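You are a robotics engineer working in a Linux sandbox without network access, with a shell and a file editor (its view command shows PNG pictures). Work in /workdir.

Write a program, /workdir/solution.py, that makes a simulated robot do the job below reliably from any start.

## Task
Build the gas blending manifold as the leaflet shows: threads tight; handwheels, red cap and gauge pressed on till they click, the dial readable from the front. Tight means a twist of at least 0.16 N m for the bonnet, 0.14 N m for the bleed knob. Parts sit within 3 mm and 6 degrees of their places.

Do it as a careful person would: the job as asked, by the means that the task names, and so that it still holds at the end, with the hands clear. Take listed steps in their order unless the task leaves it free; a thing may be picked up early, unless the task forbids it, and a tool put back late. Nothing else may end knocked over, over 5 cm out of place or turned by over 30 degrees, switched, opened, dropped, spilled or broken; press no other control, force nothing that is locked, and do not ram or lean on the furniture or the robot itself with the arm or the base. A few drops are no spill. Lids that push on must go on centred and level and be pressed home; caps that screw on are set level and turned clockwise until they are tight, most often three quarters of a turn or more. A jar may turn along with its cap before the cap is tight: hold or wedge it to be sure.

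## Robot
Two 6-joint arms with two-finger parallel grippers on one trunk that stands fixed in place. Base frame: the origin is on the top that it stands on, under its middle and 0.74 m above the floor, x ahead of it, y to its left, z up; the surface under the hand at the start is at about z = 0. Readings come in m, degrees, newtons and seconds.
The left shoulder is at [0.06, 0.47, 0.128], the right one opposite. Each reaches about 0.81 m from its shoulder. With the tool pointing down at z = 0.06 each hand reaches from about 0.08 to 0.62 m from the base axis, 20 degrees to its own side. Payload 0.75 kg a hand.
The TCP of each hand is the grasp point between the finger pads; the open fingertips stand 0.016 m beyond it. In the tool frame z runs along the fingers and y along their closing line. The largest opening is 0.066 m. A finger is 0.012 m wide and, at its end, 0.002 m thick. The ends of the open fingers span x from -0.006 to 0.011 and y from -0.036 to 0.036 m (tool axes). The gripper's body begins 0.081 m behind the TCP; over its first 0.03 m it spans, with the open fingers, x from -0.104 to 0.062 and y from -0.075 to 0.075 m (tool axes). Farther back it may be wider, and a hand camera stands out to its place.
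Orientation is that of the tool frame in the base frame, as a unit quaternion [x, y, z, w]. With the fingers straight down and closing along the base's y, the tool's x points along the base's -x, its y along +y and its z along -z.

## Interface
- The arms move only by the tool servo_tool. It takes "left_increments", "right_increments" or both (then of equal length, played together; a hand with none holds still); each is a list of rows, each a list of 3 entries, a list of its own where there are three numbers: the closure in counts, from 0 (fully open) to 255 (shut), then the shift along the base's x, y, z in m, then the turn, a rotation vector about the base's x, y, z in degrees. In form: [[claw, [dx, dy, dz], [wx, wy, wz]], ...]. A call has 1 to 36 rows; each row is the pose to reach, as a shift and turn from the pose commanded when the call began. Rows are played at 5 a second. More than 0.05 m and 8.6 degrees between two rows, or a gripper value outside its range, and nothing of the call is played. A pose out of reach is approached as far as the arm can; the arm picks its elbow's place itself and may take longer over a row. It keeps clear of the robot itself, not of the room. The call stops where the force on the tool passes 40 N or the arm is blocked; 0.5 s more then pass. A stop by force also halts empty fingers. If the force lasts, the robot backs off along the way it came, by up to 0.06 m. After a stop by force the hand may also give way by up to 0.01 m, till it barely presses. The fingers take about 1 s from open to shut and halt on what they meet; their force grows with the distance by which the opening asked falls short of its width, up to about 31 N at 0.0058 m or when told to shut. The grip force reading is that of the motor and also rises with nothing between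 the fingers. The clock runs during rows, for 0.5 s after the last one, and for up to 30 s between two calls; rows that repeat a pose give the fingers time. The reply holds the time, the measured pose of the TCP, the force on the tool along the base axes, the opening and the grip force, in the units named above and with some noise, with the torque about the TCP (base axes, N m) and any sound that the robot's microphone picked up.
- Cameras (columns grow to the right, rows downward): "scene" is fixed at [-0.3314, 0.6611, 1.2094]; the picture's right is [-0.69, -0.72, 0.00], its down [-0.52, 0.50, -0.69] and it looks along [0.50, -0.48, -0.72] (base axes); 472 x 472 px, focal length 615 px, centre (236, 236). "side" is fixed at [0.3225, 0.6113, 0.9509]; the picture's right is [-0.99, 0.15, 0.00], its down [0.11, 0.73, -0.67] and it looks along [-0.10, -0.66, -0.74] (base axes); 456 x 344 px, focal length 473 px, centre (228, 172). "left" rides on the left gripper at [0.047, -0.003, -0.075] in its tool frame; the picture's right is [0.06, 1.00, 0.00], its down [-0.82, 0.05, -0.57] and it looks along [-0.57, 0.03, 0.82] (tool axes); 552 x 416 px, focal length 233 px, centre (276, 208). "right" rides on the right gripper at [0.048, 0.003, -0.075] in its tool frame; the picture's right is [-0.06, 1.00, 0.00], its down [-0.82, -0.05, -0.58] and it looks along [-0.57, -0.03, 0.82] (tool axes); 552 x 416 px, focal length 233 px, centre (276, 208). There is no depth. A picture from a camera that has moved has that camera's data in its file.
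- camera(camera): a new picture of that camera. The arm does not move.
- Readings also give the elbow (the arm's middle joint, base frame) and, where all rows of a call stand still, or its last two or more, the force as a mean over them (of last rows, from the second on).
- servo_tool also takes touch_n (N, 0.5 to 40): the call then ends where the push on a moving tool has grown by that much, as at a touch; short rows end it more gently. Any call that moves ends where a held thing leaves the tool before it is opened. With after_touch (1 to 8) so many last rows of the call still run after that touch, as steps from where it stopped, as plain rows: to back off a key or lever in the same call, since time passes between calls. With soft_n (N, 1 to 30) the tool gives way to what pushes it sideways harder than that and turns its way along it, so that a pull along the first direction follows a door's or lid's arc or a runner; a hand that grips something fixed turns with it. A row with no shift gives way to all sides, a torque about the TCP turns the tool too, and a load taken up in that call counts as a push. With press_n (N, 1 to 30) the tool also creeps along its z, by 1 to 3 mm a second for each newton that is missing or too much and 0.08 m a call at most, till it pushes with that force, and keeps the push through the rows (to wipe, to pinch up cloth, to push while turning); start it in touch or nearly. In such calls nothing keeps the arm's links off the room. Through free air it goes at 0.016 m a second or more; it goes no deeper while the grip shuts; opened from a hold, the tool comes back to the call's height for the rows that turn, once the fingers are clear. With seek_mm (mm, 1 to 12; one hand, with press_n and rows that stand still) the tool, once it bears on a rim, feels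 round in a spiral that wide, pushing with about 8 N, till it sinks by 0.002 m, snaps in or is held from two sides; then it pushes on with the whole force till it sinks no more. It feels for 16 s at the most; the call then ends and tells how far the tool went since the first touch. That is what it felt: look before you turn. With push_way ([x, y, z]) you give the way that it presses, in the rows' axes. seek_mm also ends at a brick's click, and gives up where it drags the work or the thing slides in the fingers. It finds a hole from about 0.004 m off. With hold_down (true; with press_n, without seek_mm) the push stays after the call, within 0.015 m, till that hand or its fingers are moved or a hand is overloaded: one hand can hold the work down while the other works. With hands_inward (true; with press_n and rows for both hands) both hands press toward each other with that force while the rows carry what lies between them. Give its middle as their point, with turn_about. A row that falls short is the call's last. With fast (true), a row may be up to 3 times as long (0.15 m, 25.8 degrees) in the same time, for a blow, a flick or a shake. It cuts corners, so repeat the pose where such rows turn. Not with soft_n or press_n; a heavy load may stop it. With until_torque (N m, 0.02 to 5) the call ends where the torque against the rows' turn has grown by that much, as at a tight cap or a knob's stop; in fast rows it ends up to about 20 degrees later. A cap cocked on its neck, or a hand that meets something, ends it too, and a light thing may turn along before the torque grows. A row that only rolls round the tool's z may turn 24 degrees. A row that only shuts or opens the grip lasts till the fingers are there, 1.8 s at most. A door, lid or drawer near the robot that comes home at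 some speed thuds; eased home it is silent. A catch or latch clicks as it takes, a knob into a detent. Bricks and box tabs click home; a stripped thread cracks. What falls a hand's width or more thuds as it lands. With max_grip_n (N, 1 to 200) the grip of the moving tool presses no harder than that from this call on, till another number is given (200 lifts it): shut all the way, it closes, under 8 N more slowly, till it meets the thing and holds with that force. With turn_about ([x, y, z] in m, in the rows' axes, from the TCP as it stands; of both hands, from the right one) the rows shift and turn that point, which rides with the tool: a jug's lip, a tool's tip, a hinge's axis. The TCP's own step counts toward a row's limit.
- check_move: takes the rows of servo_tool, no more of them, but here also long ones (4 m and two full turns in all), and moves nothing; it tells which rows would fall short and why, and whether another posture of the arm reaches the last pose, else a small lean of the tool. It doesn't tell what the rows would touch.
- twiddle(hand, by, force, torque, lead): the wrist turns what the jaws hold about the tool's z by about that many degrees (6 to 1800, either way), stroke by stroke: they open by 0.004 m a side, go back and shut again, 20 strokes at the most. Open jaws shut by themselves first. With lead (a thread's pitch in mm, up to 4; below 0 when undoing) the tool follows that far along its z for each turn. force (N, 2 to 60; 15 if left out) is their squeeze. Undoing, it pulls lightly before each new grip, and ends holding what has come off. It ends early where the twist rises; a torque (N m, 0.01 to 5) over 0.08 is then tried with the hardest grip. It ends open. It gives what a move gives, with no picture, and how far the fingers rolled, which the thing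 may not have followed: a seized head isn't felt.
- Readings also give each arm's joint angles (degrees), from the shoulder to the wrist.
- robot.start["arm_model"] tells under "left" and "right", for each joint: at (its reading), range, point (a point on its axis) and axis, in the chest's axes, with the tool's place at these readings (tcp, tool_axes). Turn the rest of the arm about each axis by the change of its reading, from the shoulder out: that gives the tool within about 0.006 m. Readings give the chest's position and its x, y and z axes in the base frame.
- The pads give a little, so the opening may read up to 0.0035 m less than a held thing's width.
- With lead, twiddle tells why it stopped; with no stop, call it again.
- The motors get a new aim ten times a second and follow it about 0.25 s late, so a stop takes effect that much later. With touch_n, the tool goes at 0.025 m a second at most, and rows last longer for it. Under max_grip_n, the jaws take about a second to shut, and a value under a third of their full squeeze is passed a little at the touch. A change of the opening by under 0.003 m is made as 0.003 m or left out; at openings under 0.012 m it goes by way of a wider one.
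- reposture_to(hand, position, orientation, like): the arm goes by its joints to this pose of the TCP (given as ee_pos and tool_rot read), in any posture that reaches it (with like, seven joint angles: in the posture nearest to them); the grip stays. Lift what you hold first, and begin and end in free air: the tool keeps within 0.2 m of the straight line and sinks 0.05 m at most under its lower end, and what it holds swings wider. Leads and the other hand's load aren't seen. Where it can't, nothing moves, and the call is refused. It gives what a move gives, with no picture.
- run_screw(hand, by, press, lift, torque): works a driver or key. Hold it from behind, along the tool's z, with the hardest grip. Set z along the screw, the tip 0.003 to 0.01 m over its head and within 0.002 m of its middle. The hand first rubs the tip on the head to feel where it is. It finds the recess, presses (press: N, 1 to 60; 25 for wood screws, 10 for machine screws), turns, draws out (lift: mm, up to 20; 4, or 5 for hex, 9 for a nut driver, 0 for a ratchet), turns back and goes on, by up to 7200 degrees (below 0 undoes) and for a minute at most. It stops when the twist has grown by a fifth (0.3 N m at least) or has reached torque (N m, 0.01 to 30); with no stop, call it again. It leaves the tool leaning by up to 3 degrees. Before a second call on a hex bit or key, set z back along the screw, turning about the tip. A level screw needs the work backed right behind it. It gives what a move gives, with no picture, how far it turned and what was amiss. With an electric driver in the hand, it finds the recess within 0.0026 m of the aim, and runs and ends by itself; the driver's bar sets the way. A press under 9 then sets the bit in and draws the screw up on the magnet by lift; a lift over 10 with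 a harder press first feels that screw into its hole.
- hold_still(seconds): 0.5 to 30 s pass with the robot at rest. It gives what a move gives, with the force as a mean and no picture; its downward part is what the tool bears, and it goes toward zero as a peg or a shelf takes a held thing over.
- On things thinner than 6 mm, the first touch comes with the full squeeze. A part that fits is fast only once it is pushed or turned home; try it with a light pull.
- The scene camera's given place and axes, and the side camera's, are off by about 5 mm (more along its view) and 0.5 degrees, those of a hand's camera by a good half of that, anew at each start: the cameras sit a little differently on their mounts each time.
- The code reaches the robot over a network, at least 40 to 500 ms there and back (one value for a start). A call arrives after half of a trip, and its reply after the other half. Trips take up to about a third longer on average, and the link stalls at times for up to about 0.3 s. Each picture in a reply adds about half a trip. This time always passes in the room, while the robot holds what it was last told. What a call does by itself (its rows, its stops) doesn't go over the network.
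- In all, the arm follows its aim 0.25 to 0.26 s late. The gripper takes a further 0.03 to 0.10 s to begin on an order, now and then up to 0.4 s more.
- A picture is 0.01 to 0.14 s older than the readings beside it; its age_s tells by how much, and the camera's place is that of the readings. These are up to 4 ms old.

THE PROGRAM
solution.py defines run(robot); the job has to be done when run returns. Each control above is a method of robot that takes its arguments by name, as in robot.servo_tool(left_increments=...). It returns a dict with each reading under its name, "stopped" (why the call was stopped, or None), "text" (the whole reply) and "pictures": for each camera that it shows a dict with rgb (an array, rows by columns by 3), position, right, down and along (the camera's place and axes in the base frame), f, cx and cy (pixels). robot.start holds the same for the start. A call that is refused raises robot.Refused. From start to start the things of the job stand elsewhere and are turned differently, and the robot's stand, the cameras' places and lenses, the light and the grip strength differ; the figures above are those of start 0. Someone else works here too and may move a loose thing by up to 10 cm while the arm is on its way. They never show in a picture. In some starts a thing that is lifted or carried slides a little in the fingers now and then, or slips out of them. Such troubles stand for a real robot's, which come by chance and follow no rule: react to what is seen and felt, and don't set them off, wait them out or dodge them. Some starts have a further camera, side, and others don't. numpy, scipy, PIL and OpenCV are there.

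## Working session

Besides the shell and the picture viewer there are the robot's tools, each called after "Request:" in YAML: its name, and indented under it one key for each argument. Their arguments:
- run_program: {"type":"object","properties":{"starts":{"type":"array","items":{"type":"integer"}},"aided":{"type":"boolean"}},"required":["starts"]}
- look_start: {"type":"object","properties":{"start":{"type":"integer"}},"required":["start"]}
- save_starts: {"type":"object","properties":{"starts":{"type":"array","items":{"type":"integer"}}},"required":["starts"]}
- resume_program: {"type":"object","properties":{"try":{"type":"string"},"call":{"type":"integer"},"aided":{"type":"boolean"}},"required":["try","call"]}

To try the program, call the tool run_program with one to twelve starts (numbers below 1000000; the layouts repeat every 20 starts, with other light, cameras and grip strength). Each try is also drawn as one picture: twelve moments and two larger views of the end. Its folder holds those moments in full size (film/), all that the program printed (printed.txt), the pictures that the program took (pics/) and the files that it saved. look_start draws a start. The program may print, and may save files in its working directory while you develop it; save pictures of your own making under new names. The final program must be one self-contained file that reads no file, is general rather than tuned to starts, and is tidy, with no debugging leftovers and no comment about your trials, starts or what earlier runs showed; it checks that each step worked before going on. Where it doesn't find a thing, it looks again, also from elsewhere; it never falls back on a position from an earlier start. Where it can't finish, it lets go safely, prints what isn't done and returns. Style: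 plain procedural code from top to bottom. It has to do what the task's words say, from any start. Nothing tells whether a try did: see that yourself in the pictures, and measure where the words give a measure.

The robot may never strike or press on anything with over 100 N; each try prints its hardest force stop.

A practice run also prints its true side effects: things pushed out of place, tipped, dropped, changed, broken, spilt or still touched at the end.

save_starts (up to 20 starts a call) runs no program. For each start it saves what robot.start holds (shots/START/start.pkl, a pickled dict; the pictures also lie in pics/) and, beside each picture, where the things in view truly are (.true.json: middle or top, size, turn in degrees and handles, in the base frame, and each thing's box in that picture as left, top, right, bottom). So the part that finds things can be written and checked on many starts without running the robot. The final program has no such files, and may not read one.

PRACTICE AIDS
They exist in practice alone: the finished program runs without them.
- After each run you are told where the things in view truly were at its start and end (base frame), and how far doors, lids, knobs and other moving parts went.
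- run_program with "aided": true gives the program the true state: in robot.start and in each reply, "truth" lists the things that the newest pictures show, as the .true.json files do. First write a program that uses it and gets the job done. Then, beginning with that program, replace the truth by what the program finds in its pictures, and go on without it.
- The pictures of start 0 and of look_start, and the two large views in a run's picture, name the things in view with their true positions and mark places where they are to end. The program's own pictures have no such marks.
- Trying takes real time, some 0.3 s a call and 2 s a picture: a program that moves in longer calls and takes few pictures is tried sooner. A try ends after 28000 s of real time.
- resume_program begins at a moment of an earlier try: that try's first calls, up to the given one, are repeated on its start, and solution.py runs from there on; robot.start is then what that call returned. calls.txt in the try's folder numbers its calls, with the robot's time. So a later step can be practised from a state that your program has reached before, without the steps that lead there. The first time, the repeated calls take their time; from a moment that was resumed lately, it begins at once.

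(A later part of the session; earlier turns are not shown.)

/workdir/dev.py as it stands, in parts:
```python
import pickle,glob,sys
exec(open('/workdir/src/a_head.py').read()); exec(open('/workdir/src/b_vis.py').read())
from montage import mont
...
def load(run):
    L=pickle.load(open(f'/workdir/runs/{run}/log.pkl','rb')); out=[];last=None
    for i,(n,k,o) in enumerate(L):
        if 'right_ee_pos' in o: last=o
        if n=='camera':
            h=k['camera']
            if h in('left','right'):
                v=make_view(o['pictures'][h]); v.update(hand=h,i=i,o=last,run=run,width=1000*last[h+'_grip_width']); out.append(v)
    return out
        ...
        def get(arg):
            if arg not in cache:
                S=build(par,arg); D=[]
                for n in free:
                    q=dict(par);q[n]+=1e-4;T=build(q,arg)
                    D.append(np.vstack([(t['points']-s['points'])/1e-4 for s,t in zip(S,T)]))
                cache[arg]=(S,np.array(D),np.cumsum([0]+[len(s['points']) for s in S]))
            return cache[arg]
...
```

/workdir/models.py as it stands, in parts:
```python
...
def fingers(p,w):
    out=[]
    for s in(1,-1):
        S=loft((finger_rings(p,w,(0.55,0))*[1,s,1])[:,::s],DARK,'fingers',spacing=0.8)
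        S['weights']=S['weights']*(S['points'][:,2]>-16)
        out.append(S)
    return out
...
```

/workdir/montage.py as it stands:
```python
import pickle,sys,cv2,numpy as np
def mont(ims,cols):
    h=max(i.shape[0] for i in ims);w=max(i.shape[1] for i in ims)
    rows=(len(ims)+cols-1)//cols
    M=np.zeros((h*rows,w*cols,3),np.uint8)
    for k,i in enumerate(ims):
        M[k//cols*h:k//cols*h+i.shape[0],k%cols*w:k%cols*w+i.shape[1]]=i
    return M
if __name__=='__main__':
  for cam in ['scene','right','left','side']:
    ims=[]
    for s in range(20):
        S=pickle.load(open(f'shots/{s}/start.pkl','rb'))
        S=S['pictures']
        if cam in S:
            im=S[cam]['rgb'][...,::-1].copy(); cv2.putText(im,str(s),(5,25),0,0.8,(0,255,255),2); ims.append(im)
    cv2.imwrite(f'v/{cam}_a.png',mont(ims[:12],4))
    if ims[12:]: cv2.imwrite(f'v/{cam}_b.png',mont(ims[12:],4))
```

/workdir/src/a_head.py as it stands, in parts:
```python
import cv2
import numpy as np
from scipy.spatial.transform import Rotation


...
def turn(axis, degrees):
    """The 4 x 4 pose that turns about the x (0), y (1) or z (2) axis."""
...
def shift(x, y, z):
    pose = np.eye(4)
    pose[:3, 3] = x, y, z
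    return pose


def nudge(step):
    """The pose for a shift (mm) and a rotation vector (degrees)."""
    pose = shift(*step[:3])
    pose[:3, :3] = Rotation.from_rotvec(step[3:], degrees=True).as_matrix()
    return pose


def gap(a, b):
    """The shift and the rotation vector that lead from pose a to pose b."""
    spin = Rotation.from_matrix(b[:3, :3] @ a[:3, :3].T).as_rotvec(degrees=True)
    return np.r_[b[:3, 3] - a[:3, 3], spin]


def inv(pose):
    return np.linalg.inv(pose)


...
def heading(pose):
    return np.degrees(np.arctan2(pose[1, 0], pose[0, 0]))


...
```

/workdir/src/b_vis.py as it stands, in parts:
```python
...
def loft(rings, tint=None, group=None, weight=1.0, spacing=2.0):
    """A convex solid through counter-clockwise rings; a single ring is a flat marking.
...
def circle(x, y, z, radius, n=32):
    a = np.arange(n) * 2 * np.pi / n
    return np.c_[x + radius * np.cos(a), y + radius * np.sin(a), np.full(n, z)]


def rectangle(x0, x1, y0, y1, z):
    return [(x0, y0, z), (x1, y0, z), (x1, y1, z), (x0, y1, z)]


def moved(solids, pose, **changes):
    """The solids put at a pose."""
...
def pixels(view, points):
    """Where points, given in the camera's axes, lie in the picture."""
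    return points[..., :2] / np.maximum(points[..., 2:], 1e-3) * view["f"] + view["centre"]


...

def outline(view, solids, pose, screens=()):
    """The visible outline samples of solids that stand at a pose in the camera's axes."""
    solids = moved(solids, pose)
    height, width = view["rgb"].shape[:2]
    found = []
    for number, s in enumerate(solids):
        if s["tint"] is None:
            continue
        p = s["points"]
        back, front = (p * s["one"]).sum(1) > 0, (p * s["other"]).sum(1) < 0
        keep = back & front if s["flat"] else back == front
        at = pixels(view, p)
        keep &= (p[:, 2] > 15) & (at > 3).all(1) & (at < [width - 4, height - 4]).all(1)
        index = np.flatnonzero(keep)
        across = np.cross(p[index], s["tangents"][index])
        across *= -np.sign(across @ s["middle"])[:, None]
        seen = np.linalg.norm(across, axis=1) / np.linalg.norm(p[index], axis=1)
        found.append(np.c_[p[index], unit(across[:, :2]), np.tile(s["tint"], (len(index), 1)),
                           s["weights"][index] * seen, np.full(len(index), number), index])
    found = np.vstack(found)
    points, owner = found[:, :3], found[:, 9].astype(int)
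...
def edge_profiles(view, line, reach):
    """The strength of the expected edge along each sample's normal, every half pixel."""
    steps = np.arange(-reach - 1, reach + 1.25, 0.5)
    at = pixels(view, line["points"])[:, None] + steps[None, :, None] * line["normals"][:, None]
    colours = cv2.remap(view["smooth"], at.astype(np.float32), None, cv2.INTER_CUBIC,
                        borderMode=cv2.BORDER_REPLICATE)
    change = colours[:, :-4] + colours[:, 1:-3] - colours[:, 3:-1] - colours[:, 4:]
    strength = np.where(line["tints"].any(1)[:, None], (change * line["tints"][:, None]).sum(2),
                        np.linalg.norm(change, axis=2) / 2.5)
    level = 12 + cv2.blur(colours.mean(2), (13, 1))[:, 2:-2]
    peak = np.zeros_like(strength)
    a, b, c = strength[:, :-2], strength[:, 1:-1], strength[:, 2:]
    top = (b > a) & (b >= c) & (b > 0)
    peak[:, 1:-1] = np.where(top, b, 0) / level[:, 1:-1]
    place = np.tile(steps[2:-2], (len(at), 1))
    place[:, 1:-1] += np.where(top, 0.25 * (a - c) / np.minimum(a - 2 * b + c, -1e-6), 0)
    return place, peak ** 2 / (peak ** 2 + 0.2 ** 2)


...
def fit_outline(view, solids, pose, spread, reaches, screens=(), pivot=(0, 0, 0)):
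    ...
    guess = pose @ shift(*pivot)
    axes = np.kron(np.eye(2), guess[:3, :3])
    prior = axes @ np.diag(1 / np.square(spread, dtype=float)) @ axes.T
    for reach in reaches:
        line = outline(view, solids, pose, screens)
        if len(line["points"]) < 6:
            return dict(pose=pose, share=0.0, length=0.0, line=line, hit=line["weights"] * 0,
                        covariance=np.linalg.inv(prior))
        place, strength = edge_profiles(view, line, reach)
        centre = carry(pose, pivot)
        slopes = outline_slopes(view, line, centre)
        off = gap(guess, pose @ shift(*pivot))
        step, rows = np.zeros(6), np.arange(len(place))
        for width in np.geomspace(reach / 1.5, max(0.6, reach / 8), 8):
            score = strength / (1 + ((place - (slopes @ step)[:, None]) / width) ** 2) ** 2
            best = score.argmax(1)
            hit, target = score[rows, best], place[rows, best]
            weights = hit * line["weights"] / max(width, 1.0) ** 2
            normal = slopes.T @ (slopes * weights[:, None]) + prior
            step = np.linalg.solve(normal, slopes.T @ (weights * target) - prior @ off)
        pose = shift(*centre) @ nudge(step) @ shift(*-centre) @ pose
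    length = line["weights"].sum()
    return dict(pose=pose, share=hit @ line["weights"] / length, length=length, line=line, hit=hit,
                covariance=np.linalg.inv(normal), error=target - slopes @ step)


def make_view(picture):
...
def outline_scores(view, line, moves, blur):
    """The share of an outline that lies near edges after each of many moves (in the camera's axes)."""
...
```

```bash
cd /workdir && cat > src/c_models.py <<'EOF'


# ---------------------------------------------------------------- the shapes of the kit and the fingers

DARK, LIGHT, ANY = (-1 / 3,) * 3, (1 / 3,) * 3, (0, 0, 0)
COOL, BLUE, BRASS = (-0.8, 0, 1), (-1, -0.3, 1.3), (0.5, 0.5, -1)
GREEN, ORANGE, RED = (-1, 1, 0), (1, 0, -1), (1, -0.7, -0.3)

BODY_TOP, BOSS_TOP, NIPPLE_TOP, MAT_TOP = 47.0, 58.7, 65.0, 8.0
VALVES = {"air": 48.0, "oxygen": -15.0, "helium": -78.0}
WHEELS = {"air": "black wheel", "oxygen": "green wheel", "helium": "orange wheel"}
BLEED, OUTLET, GAUGE = 102.0, 143.0, -139.0


def lathe(profile, tint, weight=1.0, group=None, y=0.0):
    """A round solid or marking from (radius, height) pairs."""
    return loft([circle(0, y, z, r) for r, z in profile], tint, group, weight, spacing=1.0)


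def box(x, y, low, high, tint):
    return loft([rectangle(-x, x, -y, y, low), rectangle(-x, x, -y, y, high)], tint, weight=0.5)


def label(valve, tint):
    return loft([rectangle(-42.9, -26.9, VALVES[valve] - 26, VALVES[valve] + 26, 11)], tint, spacing=1.5)


def block_shape():
    """The bare block: x points to its back and y from the gauge to the outlet."""
    body = box(20.9, 160.7, 10.9, BODY_TOP, BLUE)
    body["weights"] *= (body["points"][:, 2] > BODY_TOP - 0.1) & (body["points"][:, 0] > -20.8)
    solids = [box(47.7, 167.3, 6.6, 10.9, COOL), body,
              label("air", DARK), label("oxygen", GREEN), label("helium", ORANGE)]
    for y, r in [(y, 9.9) for y in VALVES.values()] + [(BLEED, 4.9)]:
        solids.append(lathe([(r, BODY_TOP), (r, BOSS_TOP - 1), (r - 1, BOSS_TOP)], BRASS, y=y))
    for y in OUTLET, GAUGE:
        solids += [lathe([(8.5, BODY_TOP), (8.5, 52)], ANY, 0.2, y, y),
                   lathe([(4.6, 52), (4.6, NIPPLE_TOP - 1), (3.6, NIPPLE_TOP)], ANY, 0.2, y, y),
                   lathe([(1.8, NIPPLE_TOP + 0.05)], DARK, y=y)]
    return solids


def mat_shape(half_width):
    return [loft([rectangle(-114.9, 114.9, -half_width, half_width, MAT_TOP - 0.8)], COOL, weight=0.7)]


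def wheel_shape(tint, hub):
    return [lathe([(16.3, 0), (19.7, 3.4), (19.7, 16.6), (16.3, 20)], tint, 0.3), lathe([(9, 20.05)], hub)]


SHAPES = {
    "seat": [lathe([(5.7, 0), (5.7, 18.5), (5.2, 19)], BRASS)],
    "stem": [lathe([(2.8, 0), (2.8, 5)], ANY, 0.3, 0), lathe([(6.9, 5), (6.9, 7.8)], ANY, 0.6, 0),
             lathe([(4.3, 7.8), (4.3, 32)], ANY, 0.6, 0)],
    "packing": [lathe([(7, 0), (7.6, 0.6), (7.6, 3.9), (7, 4.5)], LIGHT, 0.6), lathe([(5, 4.55)], DARK, 0.6)],
    "bonnet": [lathe([(13.4, 0), (13.4, 30), (12.2, 32.8), (9.4, 34)], ANY, 0.5), lathe([(5.1, 34.05)], ANY)],
    "black wheel": wheel_shape(DARK, ANY),
    "green wheel": wheel_shape(GREEN, (1, -1, 0)),
    "orange wheel": wheel_shape(ORANGE, (-1, 0, 1)),
    "knob": [lathe([(7.1, 0), (7.1, 9.8)], BRASS, 1, 0), lathe([(11.8, 9.8), (11.8, 21.3)], BRASS, 1, 0)],
    "cap": [lathe([(8.4, 0), (8.4, 2)], RED, 1, 0), lathe([(7.7, 2), (7.6, 17), (7, 18)], RED, 1, 0)],
    "gauge": [lathe([(8, 0), (8, 24.8)], ANY, 0.3, 0), lathe([(24.7, 24.8), (24.7, 44.7)], DARK, 1, 0),
              lathe([(22, 44.75)], LIGHT)],
}

# Each mat: its half width, and its pockets as (kind of part, x, y, height of the part's foot).
MATS = {
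    "valve mat": (84.8, [(kind, x, y, MAT_TOP + lift) for y in (-55, 0, 55)
                         for kind, x, lift in (("seat", -72, 0), ("stem", -14, 0), ("packing", 46, 9.2))]
                  + [("knob", 92, 35, MAT_TOP), ("cap", 92, -35, MAT_TOP)]),
    "manifold mat": (94.9, [("bonnet", -72, y, MAT_TOP) for y in (62, 0, -62)]
                     + [("orange wheel", -8, 62, MAT_TOP), ("black wheel", -8, 0, MAT_TOP),
                        ("green wheel", -8, -62, MAT_TOP), ("gauge", 66, 0, MAT_TOP)]),
}

FINGER_TIP = np.array([(-1.3, 0, 16), (8.7, 0, 16), (8.7, 1, 16), (-1.3, 1, 16)])
FINGER_ROOT = np.array([(-23.7, 6.2, -45), (20.7, 6.2, -45), (20.7, 29, -45), (-23.7, 29, -45)])


def finger_pair(rings, opening, **options):
    rings = np.array(rings) + [0, opening / 2, 0]
    return [loft((rings * [1, side, 1])[:, ::side], **options) for side in (1, -1)]


def finger_shape(opening):
    """The ends of the fingers in the tool's axes."""
    solids = finger_pair([FINGER_TIP + 0.55 * (FINGER_ROOT - FINGER_TIP), FINGER_TIP], opening,
                         tint=DARK, group="fingers", spacing=0.8)
    return [dict(s, weights=s["weights"] * (s["points"][:, 2] > -16)) for s in solids]


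def hand_screens(opening):
    """All of the hand that hides things from its camera, in the tool's axes."""
    return (finger_pair([FINGER_TIP + 1.3 * (FINGER_ROOT - FINGER_TIP), FINGER_TIP], opening, spacing=100)
            + finger_pair([rectangle(-26, 30, 5, 60, z) for z in (-70, -46)], opening, spacing=100))
EOF
cat > src/d_arm.py <<'EOF'


# ---------------------------------------------------------------- the arm

SHOULDER = np.array([60.0, -470.0, 128.2])
LINKS = [(2, (0, 0, 0)), (1, (60, 0, 300)), (1, (0, 0, 300)), (2, (0, 0, 0)), (1, (0, 0, 200)), (2, (0, 0, 0))]
PLAY = np.array([0.14, 0.6, 0.4, 0.04, 0.12, 0.2])
LENS = shift(47.5, 2.9, -74.65) @ turn(2, 93.45) @ turn(0, -35.12)


def forward(joints, with_slopes=False):
    """The right tool's pose at these joint angles, and how it changes with each of them."""
    pose, points, axes = shift(*SHOULDER), [], []
    for angle, (axis, link) in zip(joints, LINKS):
        points.append(pose[:3, 3])
        axes.append(pose[:3, axis])
        pose = pose @ turn(axis, angle) @ shift(*link)
    if not with_slopes:
        return pose
    return pose, np.c_[np.radians(np.cross(axes, pose[:3, 3] - points)), axes].T


def backward(pose, joints):
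    """The joint angles for a pose that lie nearest to the given ones."""
    for _ in range(40):
        now, slopes = forward(joints, True)
        step = np.linalg.solve(slopes.T @ slopes + 1e-5 * np.eye(6), slopes.T @ gap(now, pose))
        joints = joints + step.clip(-15, 15)
        if np.abs(step).max() < 1e-4:
            return joints
    raise Trouble("a pose is out of reach")


def upright(x, y, z, yaw, lean=0.0):
    """A tool pose that points down, or leans its tip towards the yaw's direction."""
    return shift(x, y, z) @ turn(2, yaw) @ turn(1, 180 - lean)


def tool_pose(rig):
    return forward(rig.joints + rig.offsets)


def take_reading(rig, reply):
    pose = shift(*1000 * np.array(reply["right_ee_pos"]))
    pose[:3, :3] = Rotation.from_quat(reply["right_tool_rot"]).as_matrix()
    rig.joints = backward(pose, np.delete(reply["right_joint angles"], 2))
    rig.opening = 1000 * reply["right_grip_width"]
    rig.reply = reply
    return reply


def play_rows(rig, aims, claws=None, **options):
    """Commands a series of joint angles, as steps from the command that stands."""
    start, rows = forward(rig.joints + rig.slack), []
    for aim, claw in zip(aims, claws or [rig.claw] * len(aims)):
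        step = gap(start, forward(aim))
        rows.append([int(claw), (step[:3] / 1000).tolist(), step[3:].tolist()])
    return take_reading(rig, rig.robot.servo_tool(right_increments=rows, **options))


def route(rig, goals, stride):
    """Joint readings along straight lines through the goals."""
    pose, joints, path = tool_pose(rig), rig.joints + rig.offsets, [rig.joints]
    for goal in goals:
        way = gap(pose, goal)
        count = int(max(np.linalg.norm(way[:3]) / stride, np.linalg.norm(way[3:]) / 6.5)) + 1
        for share in np.arange(1, count + 1) / count:
            between = shift(*pose[:3, 3]) @ nudge(share * way) @ shift(*-pose[:3, 3]) @ pose
            joints = backward(between, joints)
            path.append(joints - rig.offsets)
        pose = goal
    return np.array(path)


def lead(path):
    """Commands for a path that run ahead of each joint by its friction."""
    return path[1:] + PLAY * np.clip(np.diff(path, axis=0) / 0.01, -1, 1)


def move(rig, *goals, stride=30.0, settle=2):
    """Moves through the goals and leaves the joints unstrained, so that they do not creep."""
    path = route(rig, goals, stride)
    aims = list(lead(path))
    aims += [aims[-1]] * settle + [path[-1]]
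    for first in range(0, len(aims), 36):
        some = aims[first:first + 36]
        reply = play_rows(rig, some)
        rig.slack = some[-1] - rig.joints if first + 36 < len(aims) else np.zeros(6)
        if reply["stopped"]:
            raise Trouble("the arm was stopped: " + reply["stopped"])
    return reply


def set_claw(rig, opening, **options):
    rig.claw = round(255 * (1 - opening / 66))
    return play_rows(rig, [rig.joints + rig.slack] * 2, **options)
EOF
cat > src/e_look.py <<'EOF'


# ---------------------------------------------------------------- looking

def look(rig):
    """A new picture of the hand's camera, with the camera's place as calibrated."""
    view = make_view(rig.robot.camera(camera="right")["pictures"]["right"])
    rig.joints = backward(view["read"] @ inv(LENS), rig.joints)
    view["joints"] = rig.joints
    view["camera"] = tool_pose(rig) @ rig.lens
    view["screens"] = moved(hand_screens(rig.opening), inv(rig.lens))
    return view


def best_fit(view, solids, guesses, *settings, **options):
    fits = [fit_outline(view, solids, guess, *settings, **options) for guess in guesses]
    return max(fits, key=lambda fit: fit["share"] * min(fit["length"], 150))


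def calibrate_lens(rig, view):
    """Finds where the camera sits on the hand from the outline of the fingers."""
    solids, guess, steps = finger_shape(rig.opening), inv(LENS), np.arange(-9, 9.1, 1.5)
    moves = np.array([shift(x, y, z) for x in steps for y in steps for z in steps[::2]])
    scores = outline_scores(view, outline(view, solids, guess), moves, 2.0)
    fit = best_fit(view, solids, moves[np.argsort(-scores)[:3]] @ guess, (5, 5, 5, 0.3, 0.3, 0.3), (5, 3, 2))
    if fit["share"] > 0.7:
        rig.lens = inv(fit["pose"])
        view["camera"] = tool_pose(rig) @ rig.lens
        view["screens"] = moved(hand_screens(rig.opening), fit["pose"])
    return fit["share"] > 0.7


def candidates(view, solids, middle, span, step, yaws, count):
    """The likeliest distinct poses, in the camera's axes, of a thing that stands round a pose."""
    seen = inv(view["camera"]) @ middle
    line = outline(view, solids, seen, whole=True)
    thin = np.flatnonzero(line["weights"] > 0)
    line = {key: values[thin[::len(thin) // 120 + 1]] for key, values in line.items()}
    steps = np.arange(-span, span + 0.1, step)
    places = np.array([(x, y, yaw) for x in steps for y in steps for yaw in yaws])
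    poses = np.array([turn(2, yaw) for yaw in yaws] * len(steps) ** 2)
    poses[:, :2, 3] = places[:, :2]
    poses = seen @ poses
    blur = round(0.6 * step * view["f"] / np.linalg.norm(seen[:3, 3]), 1)
    scores, found = outline_scores(view, line, poses @ inv(seen), blur), []
    for _ in range(count):
        best = scores.argmax()
        found.append(poses[best])
        scores[np.abs(places - places[best]).max(1) < 2.5 * step] = -1
    return found


def thing_shape(rig, name):
    """A mat or the block with the parts that are known to be on it."""
    solids = list(rig.bare[name])
    for part in rig.parts:
        if part.holder == name:
            solids += moved(SHAPES[part.kind], part.pose, group=id(part))
    return solids


def level(pose):
    return shift(pose[0, 3], pose[1, 3], 0) @ turn(2, heading(pose))


def calibrate_arm(rig):
    """Finds the errors of the joint readings, and the things' places, that agree with all sightings."""
    names = sorted({name for name, _, _ in rig.sightings})

    def places(values):
        return {name: shift(x, y, 0) @ turn(2, yaw) for name, (x, y, yaw) in zip(names, values[6:].reshape(-1, 3))}

    def misfit(values):
        poses = places(values)
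        errors = [gap(forward(joints + values[:6]), poses[name] @ tool) / [1, 1, 1, 0.3, 0.3, 0.3]
                  for name, joints, tool in rig.sightings]
        return np.r_[np.ravel(errors), values[:6] / [1.5, 0.5, 0.5, 4, 2.5, 2.5]]

    guess = [(*rig.places[name][:2, 3], heading(rig.places[name])) for name in names]
    values = least_squares(misfit, np.r_[rig.offsets, np.ravel(guess)], loss="soft_l1", f_scale=2).x
    rig.offsets = values[:6]
    rig.places.update(places(values))


def discover(rig, view, name, near, span):
    """Searches a picture for the block or a mat, and calibrates the arm on it."""
    solids = thing_shape(rig, name)
    marks = solids[2:8] if name == "block" else solids
    guesses = candidates(view, marks, near, span, 6.0, np.arange(-32, 33, 4), 5)
    fit = best_fit(view, solids, guesses, (15, 15, 15, 3, 3, 4), (10, 6, 4, 3), view["screens"])
    pose = view["camera"] @ fit["pose"]
    if fit["share"] < 0.55 or fit["length"] < 100 or pose[2, 2] < 0.985:
        return False
    rig.places[name] = level(pose)
    rig.sightings.append((name, view["joints"], inv(fit["pose"]) @ inv(rig.lens)))
    calibrate_arm(rig)
    return True


def locate(rig, view, name, focus, screens=()):
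    """The pose of the block or a mat as this picture shows it round a point of it, or None."""
    guess = inv(view["camera"]) @ rig.places[name]
    for spread, reaches in ((2, 2, 1.5, 0.4, 0.4, 0.6), (6, 3, 2)), ((8, 8, 3, 0.6, 0.6, 3), (24, 12, 6, 3, 2)):
        fit = fit_outline(view, thing_shape(rig, name), guess, spread, reaches,
                          view["screens"] + list(screens), focus)
        if fit["share"] > 0.5 and fit["length"] > 60:
            return view["camera"] @ fit["pose"]
    return None
EOF
python - <<'EOF'
s=open('/workdir/src/b_vis.py').read()
s=s.replace('def outline(view, solids, pose, screens=()):','def outline(view, solids, pose, screens=(), whole=False):')
s=s.replace('''        keep &= (p[:, 2] > 15) & (at > 3).all(1) & (at < [width - 4, height - 4]).all(1)''','''        keep &= (p[:, 2] > 15) & (whole | (at > 3).all(1) & (at < [width - 4, height - 4]).all(1))''')
open('/workdir/src/b_vis.py','w').write(s)
s=open('/workdir/src/a_head.py').read()
s=s.replace('''import cv2
import numpy as np
from scipy.spatial.transform import Rotation
''','''from types import SimpleNamespace

import cv2
import numpy as np
from scipy.optimize import least_squares
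from scipy.spatial.transform import Rotation


class Trouble(Exception):
    """A step did not work."""
''')
open('/workdir/src/a_head.py','w').write(s)
EOF
cat > src/f_survey.py <<'EOF'


# ---------------------------------------------------------------- getting ready

def new_rig(robot):
    """All that the program knows about the arm and the things."""
    rig = SimpleNamespace(robot=robot, offsets=np.zeros(6), slack=np.zeros(6), lens=LENS, claw=0,
                          places={}, sightings=[], parts=[], bare={"block": block_shape()})
    for name, (half_width, pockets) in MATS.items():
        rig.bare[name] = mat_shape(half_width)
        rig.parts += [SimpleNamespace(kind=kind, holder=name, pose=shift(x, y, z)) for kind, x, y, z in pockets]
    take_reading(rig, robot.start)
    return rig


def park_left_arm(rig):
    """Takes the left hand out of the right arm's way."""
    way = np.array([0.35, 0.47, 0.3]) - rig.reply["left_ee_pos"]
    if way[1] > 0.1:
        count = int(np.linalg.norm(way) / 0.04) + 1
        rig.robot.servo_tool(left_increments=[[0, (way * (i + 1) / count).tolist(), [0, 0, 0]] for i in range(count)])


def survey(rig):
    """Finds the block and the mats, and calibrates the camera and the arm on the way."""
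    park_left_arm(rig)
    lens_known = False
    spots = [(320, -250), (280, -150), (280, -350), (350, -200), (250, -250)]
    for x, y in spots:
        move(rig, upright(x, y, 250, 0))
        view = look(rig)
        lens_known = lens_known or calibrate_lens(rig, view)
        if lens_known and discover(rig, view, "block", shift(x, y, 0), 130):
            break
    else:
        raise Trouble("the block was not found")
    block = rig.places["block"]
    for y, yaw, lean in (60, 0, 20), (-60, 0, 0), (0, 50, 10):
        move(rig, block @ upright(10, y, 150, yaw, lean))
        discover(rig, look(rig), "block", rig.places["block"], 12)
    for name, side, yaw, lean in ("valve mat", 1, 50, 15), ("manifold mat", -1, 0, 0):
        for x, y in (0, 280), (0, 220), (-60, 280), (60, 280), (0, 340):
            middle = shift(block[0, 3] + x, block[1, 3] + side * y, 0)
            move(rig, middle @ upright(0, 0, 200, yaw, lean))
            if discover(rig, look(rig), name, middle, 90):
                break
        else:
            raise Trouble(f"the {name} was not found")
EOF
cat > src/z_dev.py <<'EOF'


# ================================================================ dev harness
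import pickle, time
np.set_printoptions(precision=2, suppress=True, linewidth=200)
DEV = SimpleNamespace(calls=[], views=[], n=0, t0=time.time(), fits=[])
class Logged:
    def __init__(s, r): s.r = r; s.start = r.start; s.Refused = r.Refused
    def __getattr__(s, name):
        def call(**k):
            o = getattr(s.r, name)(**k); DEV.n += 1
            DEV.calls.append((name, k, {a: b for a, b in o.items() if a != 'pictures'}))
            return o
        return call
_look, _fit = look, fit_outline
def look(rig):
    v = _look(rig); v['n'] = DEV.n; v['fits'] = []; v['opening'] = rig.opening; v['lens'] = rig.lens; DEV.views.append(v); return v
def fit_outline(view, *a, **k):
    f = _fit(view, *a, **k)
    if 'fits' in view: view['fits'].append(dict(pose=f['pose'], share=f['share'], length=f['length'], hit=f['hit'].astype(np.float16), line=dict(points=f['line']['points'].astype(np.float32))))
    return f
def dump():
    keep = ('rgb', 'read', 'f', 'centre', 'joints', 'camera', 'n', 'fits', 'opening', 'lens')
    pickle.dump((DEV.calls, [{k: v[k] for k in keep} for v in DEV.views]), open('log.pkl', 'wb'))
def checkpoint(rig, name):
    d = {k: v for k, v in vars(rig).items() if k not in ('robot', 'bare', 'reply')}
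    pickle.dump(d, open(f'cp_{name}.pkl', 'wb')); print('checkpoint', name, 'call', DEV.n + getattr(DEV, 'base', 0))
def extra(reply):
    return ' | '.join(l for l in reply['text'].split('\n') if not l.startswith(('t:', 'left', 'right_', 'chest', 'right joints')))
def state(rig, tag=''):
    r = rig.reply
    print(f"[{DEV.n}] t={r['t']} {tag} pos", tool_pose(rig)[:3, 3], 'F', r.get('right_mean force', r['right_contact_force']), 'M', r['right_moment'], 'w', round(rig.opening, 1), r['right_gripper_force'], extra(r))
def run(robot):
    try:
        main(Logged(robot))
    finally:
        dump(); print('real time', round(time.time() - DEV.t0), 'calls', DEV.n)
EOF
cat > build.sh <<'EOF'
#!/bin/bash
# usage: build.sh experiment.py
cd /workdir; cat src/[a-y]_*.py src/z_dev.py "$1" > solution.py; python -m py_compile solution.py
EOF
chmod +x build.sh
cat > lib.py <<'EOF'
import glob,pickle,sys
for f in sorted(glob.glob('/workdir/src/[a-y]_*.py')): exec(compile(open(f).read(),f,'exec'))
from montage import mont
np.set_printoptions(precision=2,suppress=True,linewidth=180)
def load(run):
    d=glob.glob(f'/workdir/runs/*{run}*')[-1]
    calls,views=pickle.load(open(d+'/log.pkl','rb'))
    return calls,views
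def revive(v):
    v['smooth']=cv2.GaussianBlur(v['rgb'].astype(np.float32),(0,0),0.7);v['screens']=moved(hand_screens(v['opening']),inv(v['lens']));return v
def draw(view,fits,scale=2,gamma=0.75,crop=None,text=''):
    im=(255*(view['rgb'][...,::-1]/255.)**gamma).astype(np.uint8)
    im=cv2.resize(im,None,fx=scale,fy=scale,interpolation=cv2.INTER_CUBIC)
    for f in fits:
        l=f['line'] if 'line' in f else f
        hit=f.get('hit',np.ones(len(l['points'])))
        for p,h in zip(pixels(view,l['points']),hit):
            cv2.circle(im,tuple(np.round(((p+.5)*scale-.5)*8).astype(int).tolist()),4 if scale<3 else 7,(0,255,0) if h>0.4 else (255,0,255),-1,cv2.LINE_AA,3)
    if crop is not None:
        c=((np.array(crop[:2])+.5)*scale).astype(int); r=int(crop[2]*scale)
        im=cv2.copyMakeBorder(im,r,r,r,r,cv2.BORDER_CONSTANT); c=np.clip(c,0,[im.shape[1]-2*r,im.shape[0]-2*r]); im=im[c[1]:c[1]+2*r,c[0]:c[0]+2*r]
    im=im[::-1,::-1].copy(); cv2.putText(im,text,(4,16),0,0.5,(0,255,255),1,cv2.LINE_AA)
    return im
EOF
cat > t16.py <<'EOF'
import dev,time,json
from lib import *
for s in(1,2,5,9,10,13):
    V=[v for v in dev.load(f'005_start{s}') if v['hand']=='right']
    rig=new_rig(SimpleNamespace(start=V[0]['o']))
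    for k,(name,near,span) in {0:('block',shift(320,-250,0),130),1:('block',None,12),4:('block',None,12),6:('block',None,12),8:('valve mat',shift(330,20,0),90),12:('manifold mat',shift(300,-520,0),90)}.items():
        v=V[k];take_reading(rig,v['o']);rig.joints=backward(v['read']@inv(LENS),rig.joints);v['joints']=rig.joints
        v['camera']=tool_pose(rig)@rig.lens;v['screens']=moved(hand_screens(66),inv(rig.lens));t=time.time()
        if k==0: print(calibrate_lens(rig,v),gap(LENS,rig.lens))
        ok=discover(rig,v,name,rig.places[name] if near is None else near,span)
        print(s,k,name,ok,rig.offsets,ok and (rig.places[name][:2,3],round(heading(rig.places[name]),1)),round(time.time()-t,1))
EOF
python t16.py
```

```text
True [-2.04 -1.32  0.09  0.22 -0.07 -0.22]
1 0 block True [-0.   -0.13 -0.1   4.38  2.42  0.09] (array([ 288.84, -239.78]), np.float64(8.1)) 2.1
1 1 block True [ 0.   -0.16 -0.1   4.44  2.27  2.35] (array([ 289.04, -239.08]), np.float64(5.8)) 0.8
1 4 block False [ 0.   -0.16 -0.1   4.44  2.27  2.35] False 0.8
1 6 block True [ 0.   -0.17 -0.05  4.51  2.3   2.44] (array([ 288.63, -239.33]), np.float64(5.7)) 1.1
1 8 valve mat False [ 0.   -0.17 -0.05  4.51  2.3   2.44] False 1.8
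1 12 manifold mat True [ 0.   -0.21  0.02  4.51  2.37  2.55] (array([ 312.04, -524.04]), np.float64(1.4)) 1.2
True [ 1.51  1.02  0.28 -0.03  0.03  0.22]
2 0 block True [ 0.   -0.1  -0.09  1.27 -1.3  -0.01] (array([ 297.12, -235.91]), np.float64(-1.5)) 3.8
2 1 block True [ 0.   -0.12 -0.08  1.15 -1.37  1.86] (array([ 297.55, -235.58]), np.float64(-3.4)) 0.8
2 4 block False [ 0.   -0.12 -0.08  1.15 -1.37  1.86] False 0.3
2 6 block True [-0.   -0.13 -0.04  1.16 -1.28  2.06] (array([ 297.16, -235.91]), np.float64(-3.6)) 0.5
2 8 valve mat False [-0.   -0.13 -0.04  1.16 -1.28  2.06] False 1.2
2 12 manifold mat True [ 0.   -0.15 -0.01  1.03 -1.22  2.2 ] (array([ 324.14, -531.75]), np.float64(0.3)) 1.2
True [ 2.33  1.91 -3.98  0.21  0.1  -0.04]
5 0 block True [-0.    0.1   0.08 -1.66 -0.84  0.02] (array([ 329.99, -241.82]), np.float64(-3.1)) 1.7
5 1 block True [-0.    0.05  0.13 -1.65 -0.8  -1.32] (array([ 329.42, -242.79]), np.float64(-1.8)) 0.4
5 4 block True [-0.   -0.02  0.18 -1.51 -0.79 -2.29] (array([ 327.56, -242.6 ]), np.float64(-0.8)) 0.3
5 6 block True [ 0.   -0.06  0.24 -1.53 -0.85 -2.4 ] (array([ 327.63, -242.83]), np.float64(-0.7)) 0.5
5 8 valve mat False [ 0.   -0.06  0.24 -1.53 -0.85 -2.4 ] False 2.3
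5 12 manifold mat True [ 0.   -0.07  0.25 -1.6  -0.81 -2.33] (array([ 321.39, -540.32]), np.float64(-0.4)) 2.8
True [-2.77 -3.02  1.71  0.02  0.19  0.07]
9 0 block True [-0.    0.09  0.07 -2.88 -1.32  0.04] (array([ 333.2 , -253.61]), np.float64(5.0)) 3.7
9 1 block True [ 0.    0.11  0.03 -2.86 -1.29  1.94] (array([ 333.07, -253.25]), np.float64(3.2)) 1.0
9 4 block False [ 0.    0.11  0.03 -2.86 -1.29  1.94] False 0.7
9 6 block True [-0.    0.11  0.04 -2.84 -1.28  2.03] (array([ 332.99, -253.25]), np.float64(3.2)) 1.2
9 8 valve mat False [-0.    0.11  0.04 -2.84 -1.28  2.03] False 2.8
9 12 manifold mat False [-0.    0.11  0.04 -2.84 -1.28  2.03] False 2.6
True [ 3.66  0.52 -4.57 -0.    0.03  0.06]
10 0 block True [ 0.   -0.01 -0.01 -2.79 -0.66  0.03] (array([ 345.56, -258.86]), np.float64(-4.5)) 3.1
10 1 block True [-0.   -0.01 -0.02 -2.77 -0.44  1.75] (array([ 344.72, -259.88]), np.float64(-6.2)) 0.5
10 4 block True [-0.   -0.04  0.03 -2.68 -0.51  0.71] (array([ 343.39, -259.3 ]), np.float64(-5.3)) 0.4
10 6 block True [-0.   -0.08  0.08 -2.69 -0.48  0.74] (array([ 343.17, -259.72]), np.float64(-5.3)) 0.6
10 8 valve mat False [-0.   -0.08  0.08 -2.69 -0.48  0.74] False 1.2
10 12 manifold mat True [-0.   -0.02 -0.01 -2.77 -0.4   0.79] (array([ 320.63, -543.1 ]), np.float64(-1.0)) 1.2
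True [-0.77 -0.79  2.57  0.03 -0.08  0.06]
13 0 block True [-0.    0.01  0.01 -0.77  0.17  0.  ] (array([ 331.1 , -242.65]), np.float64(-6.8)) 3.3
13 1 block True [-0.    0.    0.04 -0.7   0.25  0.23] (array([ 330.64, -242.98]), np.float64(-7.0)) 0.5
13 4 block True [ 0.   -0.06  0.11 -0.63  0.23 -0.47] (array([ 329.33, -242.72]), np.float64(-6.4)) 0.5
13 6 block True [-0.   -0.09  0.13 -0.59  0.34 -0.44] (array([ 328.92, -243.09]), np.float64(-6.5)) 0.8
13 8 valve mat False [-0.   -0.09  0.13 -0.59  0.34 -0.44] False 1.4
13 12 manifold mat True [-0.   -0.04  0.05 -0.61  0.42 -0.42] (array([ 318.31, -536.01]), np.float64(-0.2)) 1.6
```

```bash
cd /workdir && cat > t16.py <<'EOF'
import dev,time,json
from lib import *
import lib
ims=[]
_bf=lib.best_fit
def bf(view,*a,**k):
    f=_bf(view,*a,**k);view['last']=f;return f
lib.best_fit=bf
for s in(1,9):
    V=[v for v in dev.load(f'005_start{s}') if v['hand']=='right']
    rig=new_rig(SimpleNamespace(start=V[0]['o']))
    for k,(name,near,span) in {0:('block',shift(320,-250,0),130),1:('block',None,12),4:('block',None,12),6:('block',None,12),8:('valve mat',shift(330,20,0),90),12:('manifold mat',shift(300,-520,0),90)}.items():
        v=V[k];take_reading(rig,v['o']);rig.joints=backward(v['read']@inv(LENS),rig.joints);v['joints']=rig.joints
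        v['camera']=tool_pose(rig)@rig.lens;v['screens']=moved(hand_screens(66),inv(rig.lens));t=time.time()
        if k==0: print(calibrate_lens(rig,v),gap(LENS,rig.lens))
        ok=discover(rig,v,name,rig.places[name] if near is None else near,span)
        f=v['last'];print(s,k,name,ok,f['share'],f['length'])
        if k in(4,8,12): ims.append(draw(v,[f],1))
cv2.imwrite('v/a.png',mont(ims,3))
EOF
python t16.py
```

```text
True [-2.04 -1.32  0.09  0.22 -0.07 -0.22]
1 0 block True 0.7019301775058925 828.2158101001078
1 1 block True 0.7164162802540615 586.3164313581386
1 4 block False 0.2271408270786694 203.9098444752734
1 6 block True 0.6354226425407626 623.7097210632668
1 8 valve mat False 0.49443453798957726 630.5577464686364
1 12 manifold mat True 0.62337376410067 588.7009747951943
True [-2.77 -3.02  1.71  0.02  0.19  0.07]
9 0 block True 0.6392490304629472 811.0422742338709
9 1 block True 0.6760943657568227 542.342185567427
9 4 block False 0.46635407655627437 238.26578599679345
9 6 block True 0.5798313632055927 731.309068166102
9 8 valve mat False 0.3524013112542766 593.3608508275468
9 12 manifold mat False 0.5254989088733394 577.2385101845164
```

View /workdir/v/a.png

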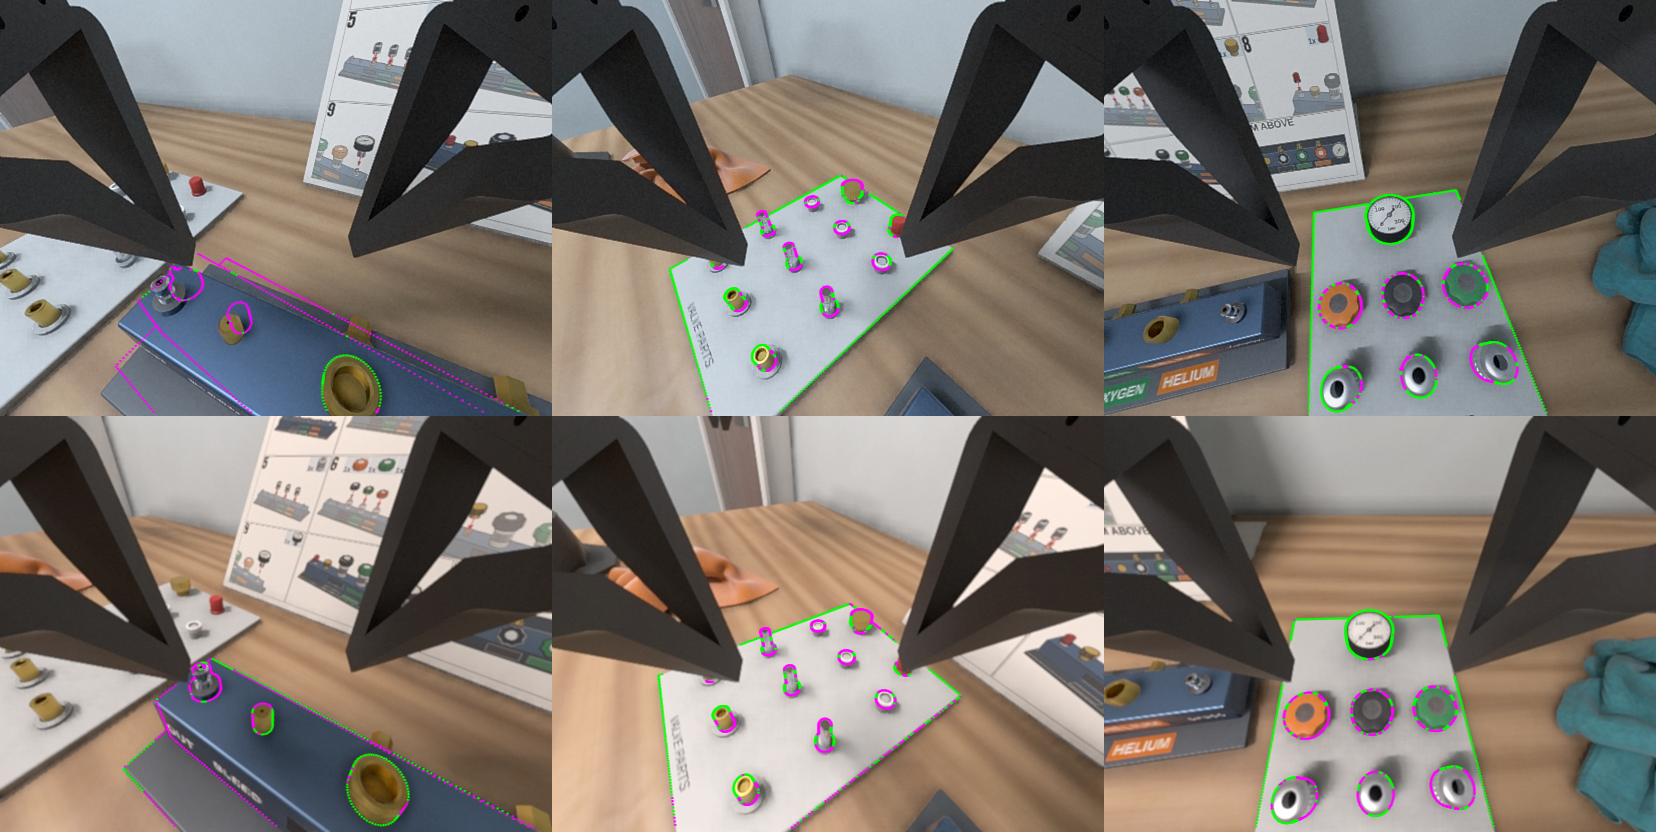

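```bash
cd /workdir && python - <<'EOF'
s=open('src/b_vis.py').read()
s=s.replace('''    return place, peak ** 2 / (peak ** 2 + 0.2 ** 2)''','''    return place, peak''')
s=s.replace('''        place, strength = edge_profiles(view, line, reach)
''','''        place, contrast = edge_profiles(view, line, reach)
        strength = contrast ** 2 / (contrast ** 2 + 0.17 ** 2)
''')
s=s.replace('''    length = line["weights"].sum()
    return dict(pose=pose, share=hit @ line["weights"] / length, length=length, line=line, hit=hit,
                covariance=np.linalg.inv(normal), error=target - slopes @ step)''','''    length = line["weights"].sum()
    near = 1 / (1 + ((place - (slopes @ step)[:, None]) / 0.8) ** 4)
    hit = (near * contrast ** 2 / (contrast ** 2 + 0.08 ** 2)).max(1)
    return dict(pose=pose, share=hit @ line["weights"] / length, length=length, line=line, hit=hit,
                covariance=np.linalg.inv(normal))''')
open('src/b_vis.py','w').write(s)
s=open('src/e_look.py').read()
s=s.replace('''    marks = solids[2:8] if name == "block" else solids
    guesses = candidates(view, marks, near, span, 6.0, np.arange(-32, 33, 4), 5)
''','''    marks = solids[2:8] if name == "block" else solids
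    guesses = [inv(view["camera"]) @ near]
    if span:
        guesses = candidates(view, marks, near, span, 6.0, np.arange(-32, 33, 4), 5)
''')
open('src/e_look.py','w').write(s)
s=open('src/f_survey.py').read()
s=s.replace('rig.places["block"], 12)','rig.places["block"], 0)')
open('src/f_survey.py','w').write(s)
# keep the old prototype modules self-contained
EOF
sed -i "s/None,12)/None,0)/g; s/for s in(1,9)/for s in(1,2,9,13)/" t16.py; python t16.py
cat > x1.py <<'EOF'
def main(robot):
    rig = new_rig(robot)
    survey(rig)
    print('offsets', rig.offsets, 'lens', gap(LENS, rig.lens), {n: (p[:2, 3], round(heading(p), 1)) for n, p in rig.places.items()})
    checkpoint(rig, 'survey')
    rng = np.random.default_rng(1)
    B = rig.places['block']
    for lean in (25, 0):
        base = B @ upright(-5, -15, 105, 0, lean)
        move(rig, shift(0, 0, 30) @ base, base)
        prev = None
        for i in range(16):
            v = look(rig); W = locate(rig, v, 'block', (0, -15, 59))
            now = B @ inv(W) @ tool_pose(rig)
            if prev is not None:
                print(lean, i, 'settle', settle, 'want', want[:3], 'err', gap(goal, now), 'dq', np.round(dq, 2), 'errq', backward(now, rig.joints) - backward(goal, rig.joints), 'read', rig.joints - q0 - dq)
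            prev = now
            size = [1, 1, 3, 10][i % 4]; settle = [2, 1, 3][i % 3]
            goal = shift(*rng.normal(size=3) * size * 0.7) @ base
            if i % 4 == 3: goal = shift(0, 0, -8) @ now
            want = gap(now, goal)
            g = W @ inv(B) @ goal
            q0 = rig.joints; dq = backward(g, rig.joints) - rig.offsets - q0
            move(rig, g, settle=settle, stride=10)
EOF
./build.sh x1.py
```

```text
True [-2.04 -1.32  0.09  0.22 -0.07 -0.22]
1 0 block True 0.9474086895006214 828.21335039211
1 1 block True 0.927381317341435 586.3169881232384
1 4 block True 0.8783035338502514 212.99290476549314
1 6 block True 0.8982197159664449 623.7008559110152
1 8 valve mat True 0.7776304136452634 630.5550642582175
1 12 manifold mat True 0.83542715164913 588.7012285799465
True [ 1.51  1.02  0.28 -0.03  0.03  0.22]
2 0 block True 0.9485775926922336 793.3414249727932
2 1 block True 0.9317531255413589 465.9245407574009
2 4 block True 0.8835493305084584 201.48720398488672
2 6 block True 0.8963946484486656 518.7339770622657
2 8 valve mat True 0.7761388153147015 649.8158994788744
2 12 manifold mat True 0.8340198149569753 579.4202895961739
True [-2.77 -3.01  1.7   0.02  0.19  0.07]
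9 0 block True 0.9166773935002466 811.0392632717462
9 1 block True 0.9417054328436261 542.3467090195438
9 4 block True 0.7259769723773755 238.27115370861029
9 6 block True 0.8876170465133925 731.3013230511549
9 8 valve mat True 0.6757065834218235 593.3502123654191
9 12 manifold mat True 0.7776039193064438 577.2380539910779
True [-0.77 -0.8   2.56  0.03 -0.07  0.06]
13 0 block True 0.9427389542201771 832.4902195344066
13 1 block True 0.9423840690692277 571.0347310620235
13 4 block True 0.9183160470498987 243.08393163138857
13 6 block True 0.8960290593988461 637.8048528822726
13 8 valve mat True 0.7712355917315683 599.6181814946417
13 12 manifold mat True 0.8222673697755294 581.2776996902302
```

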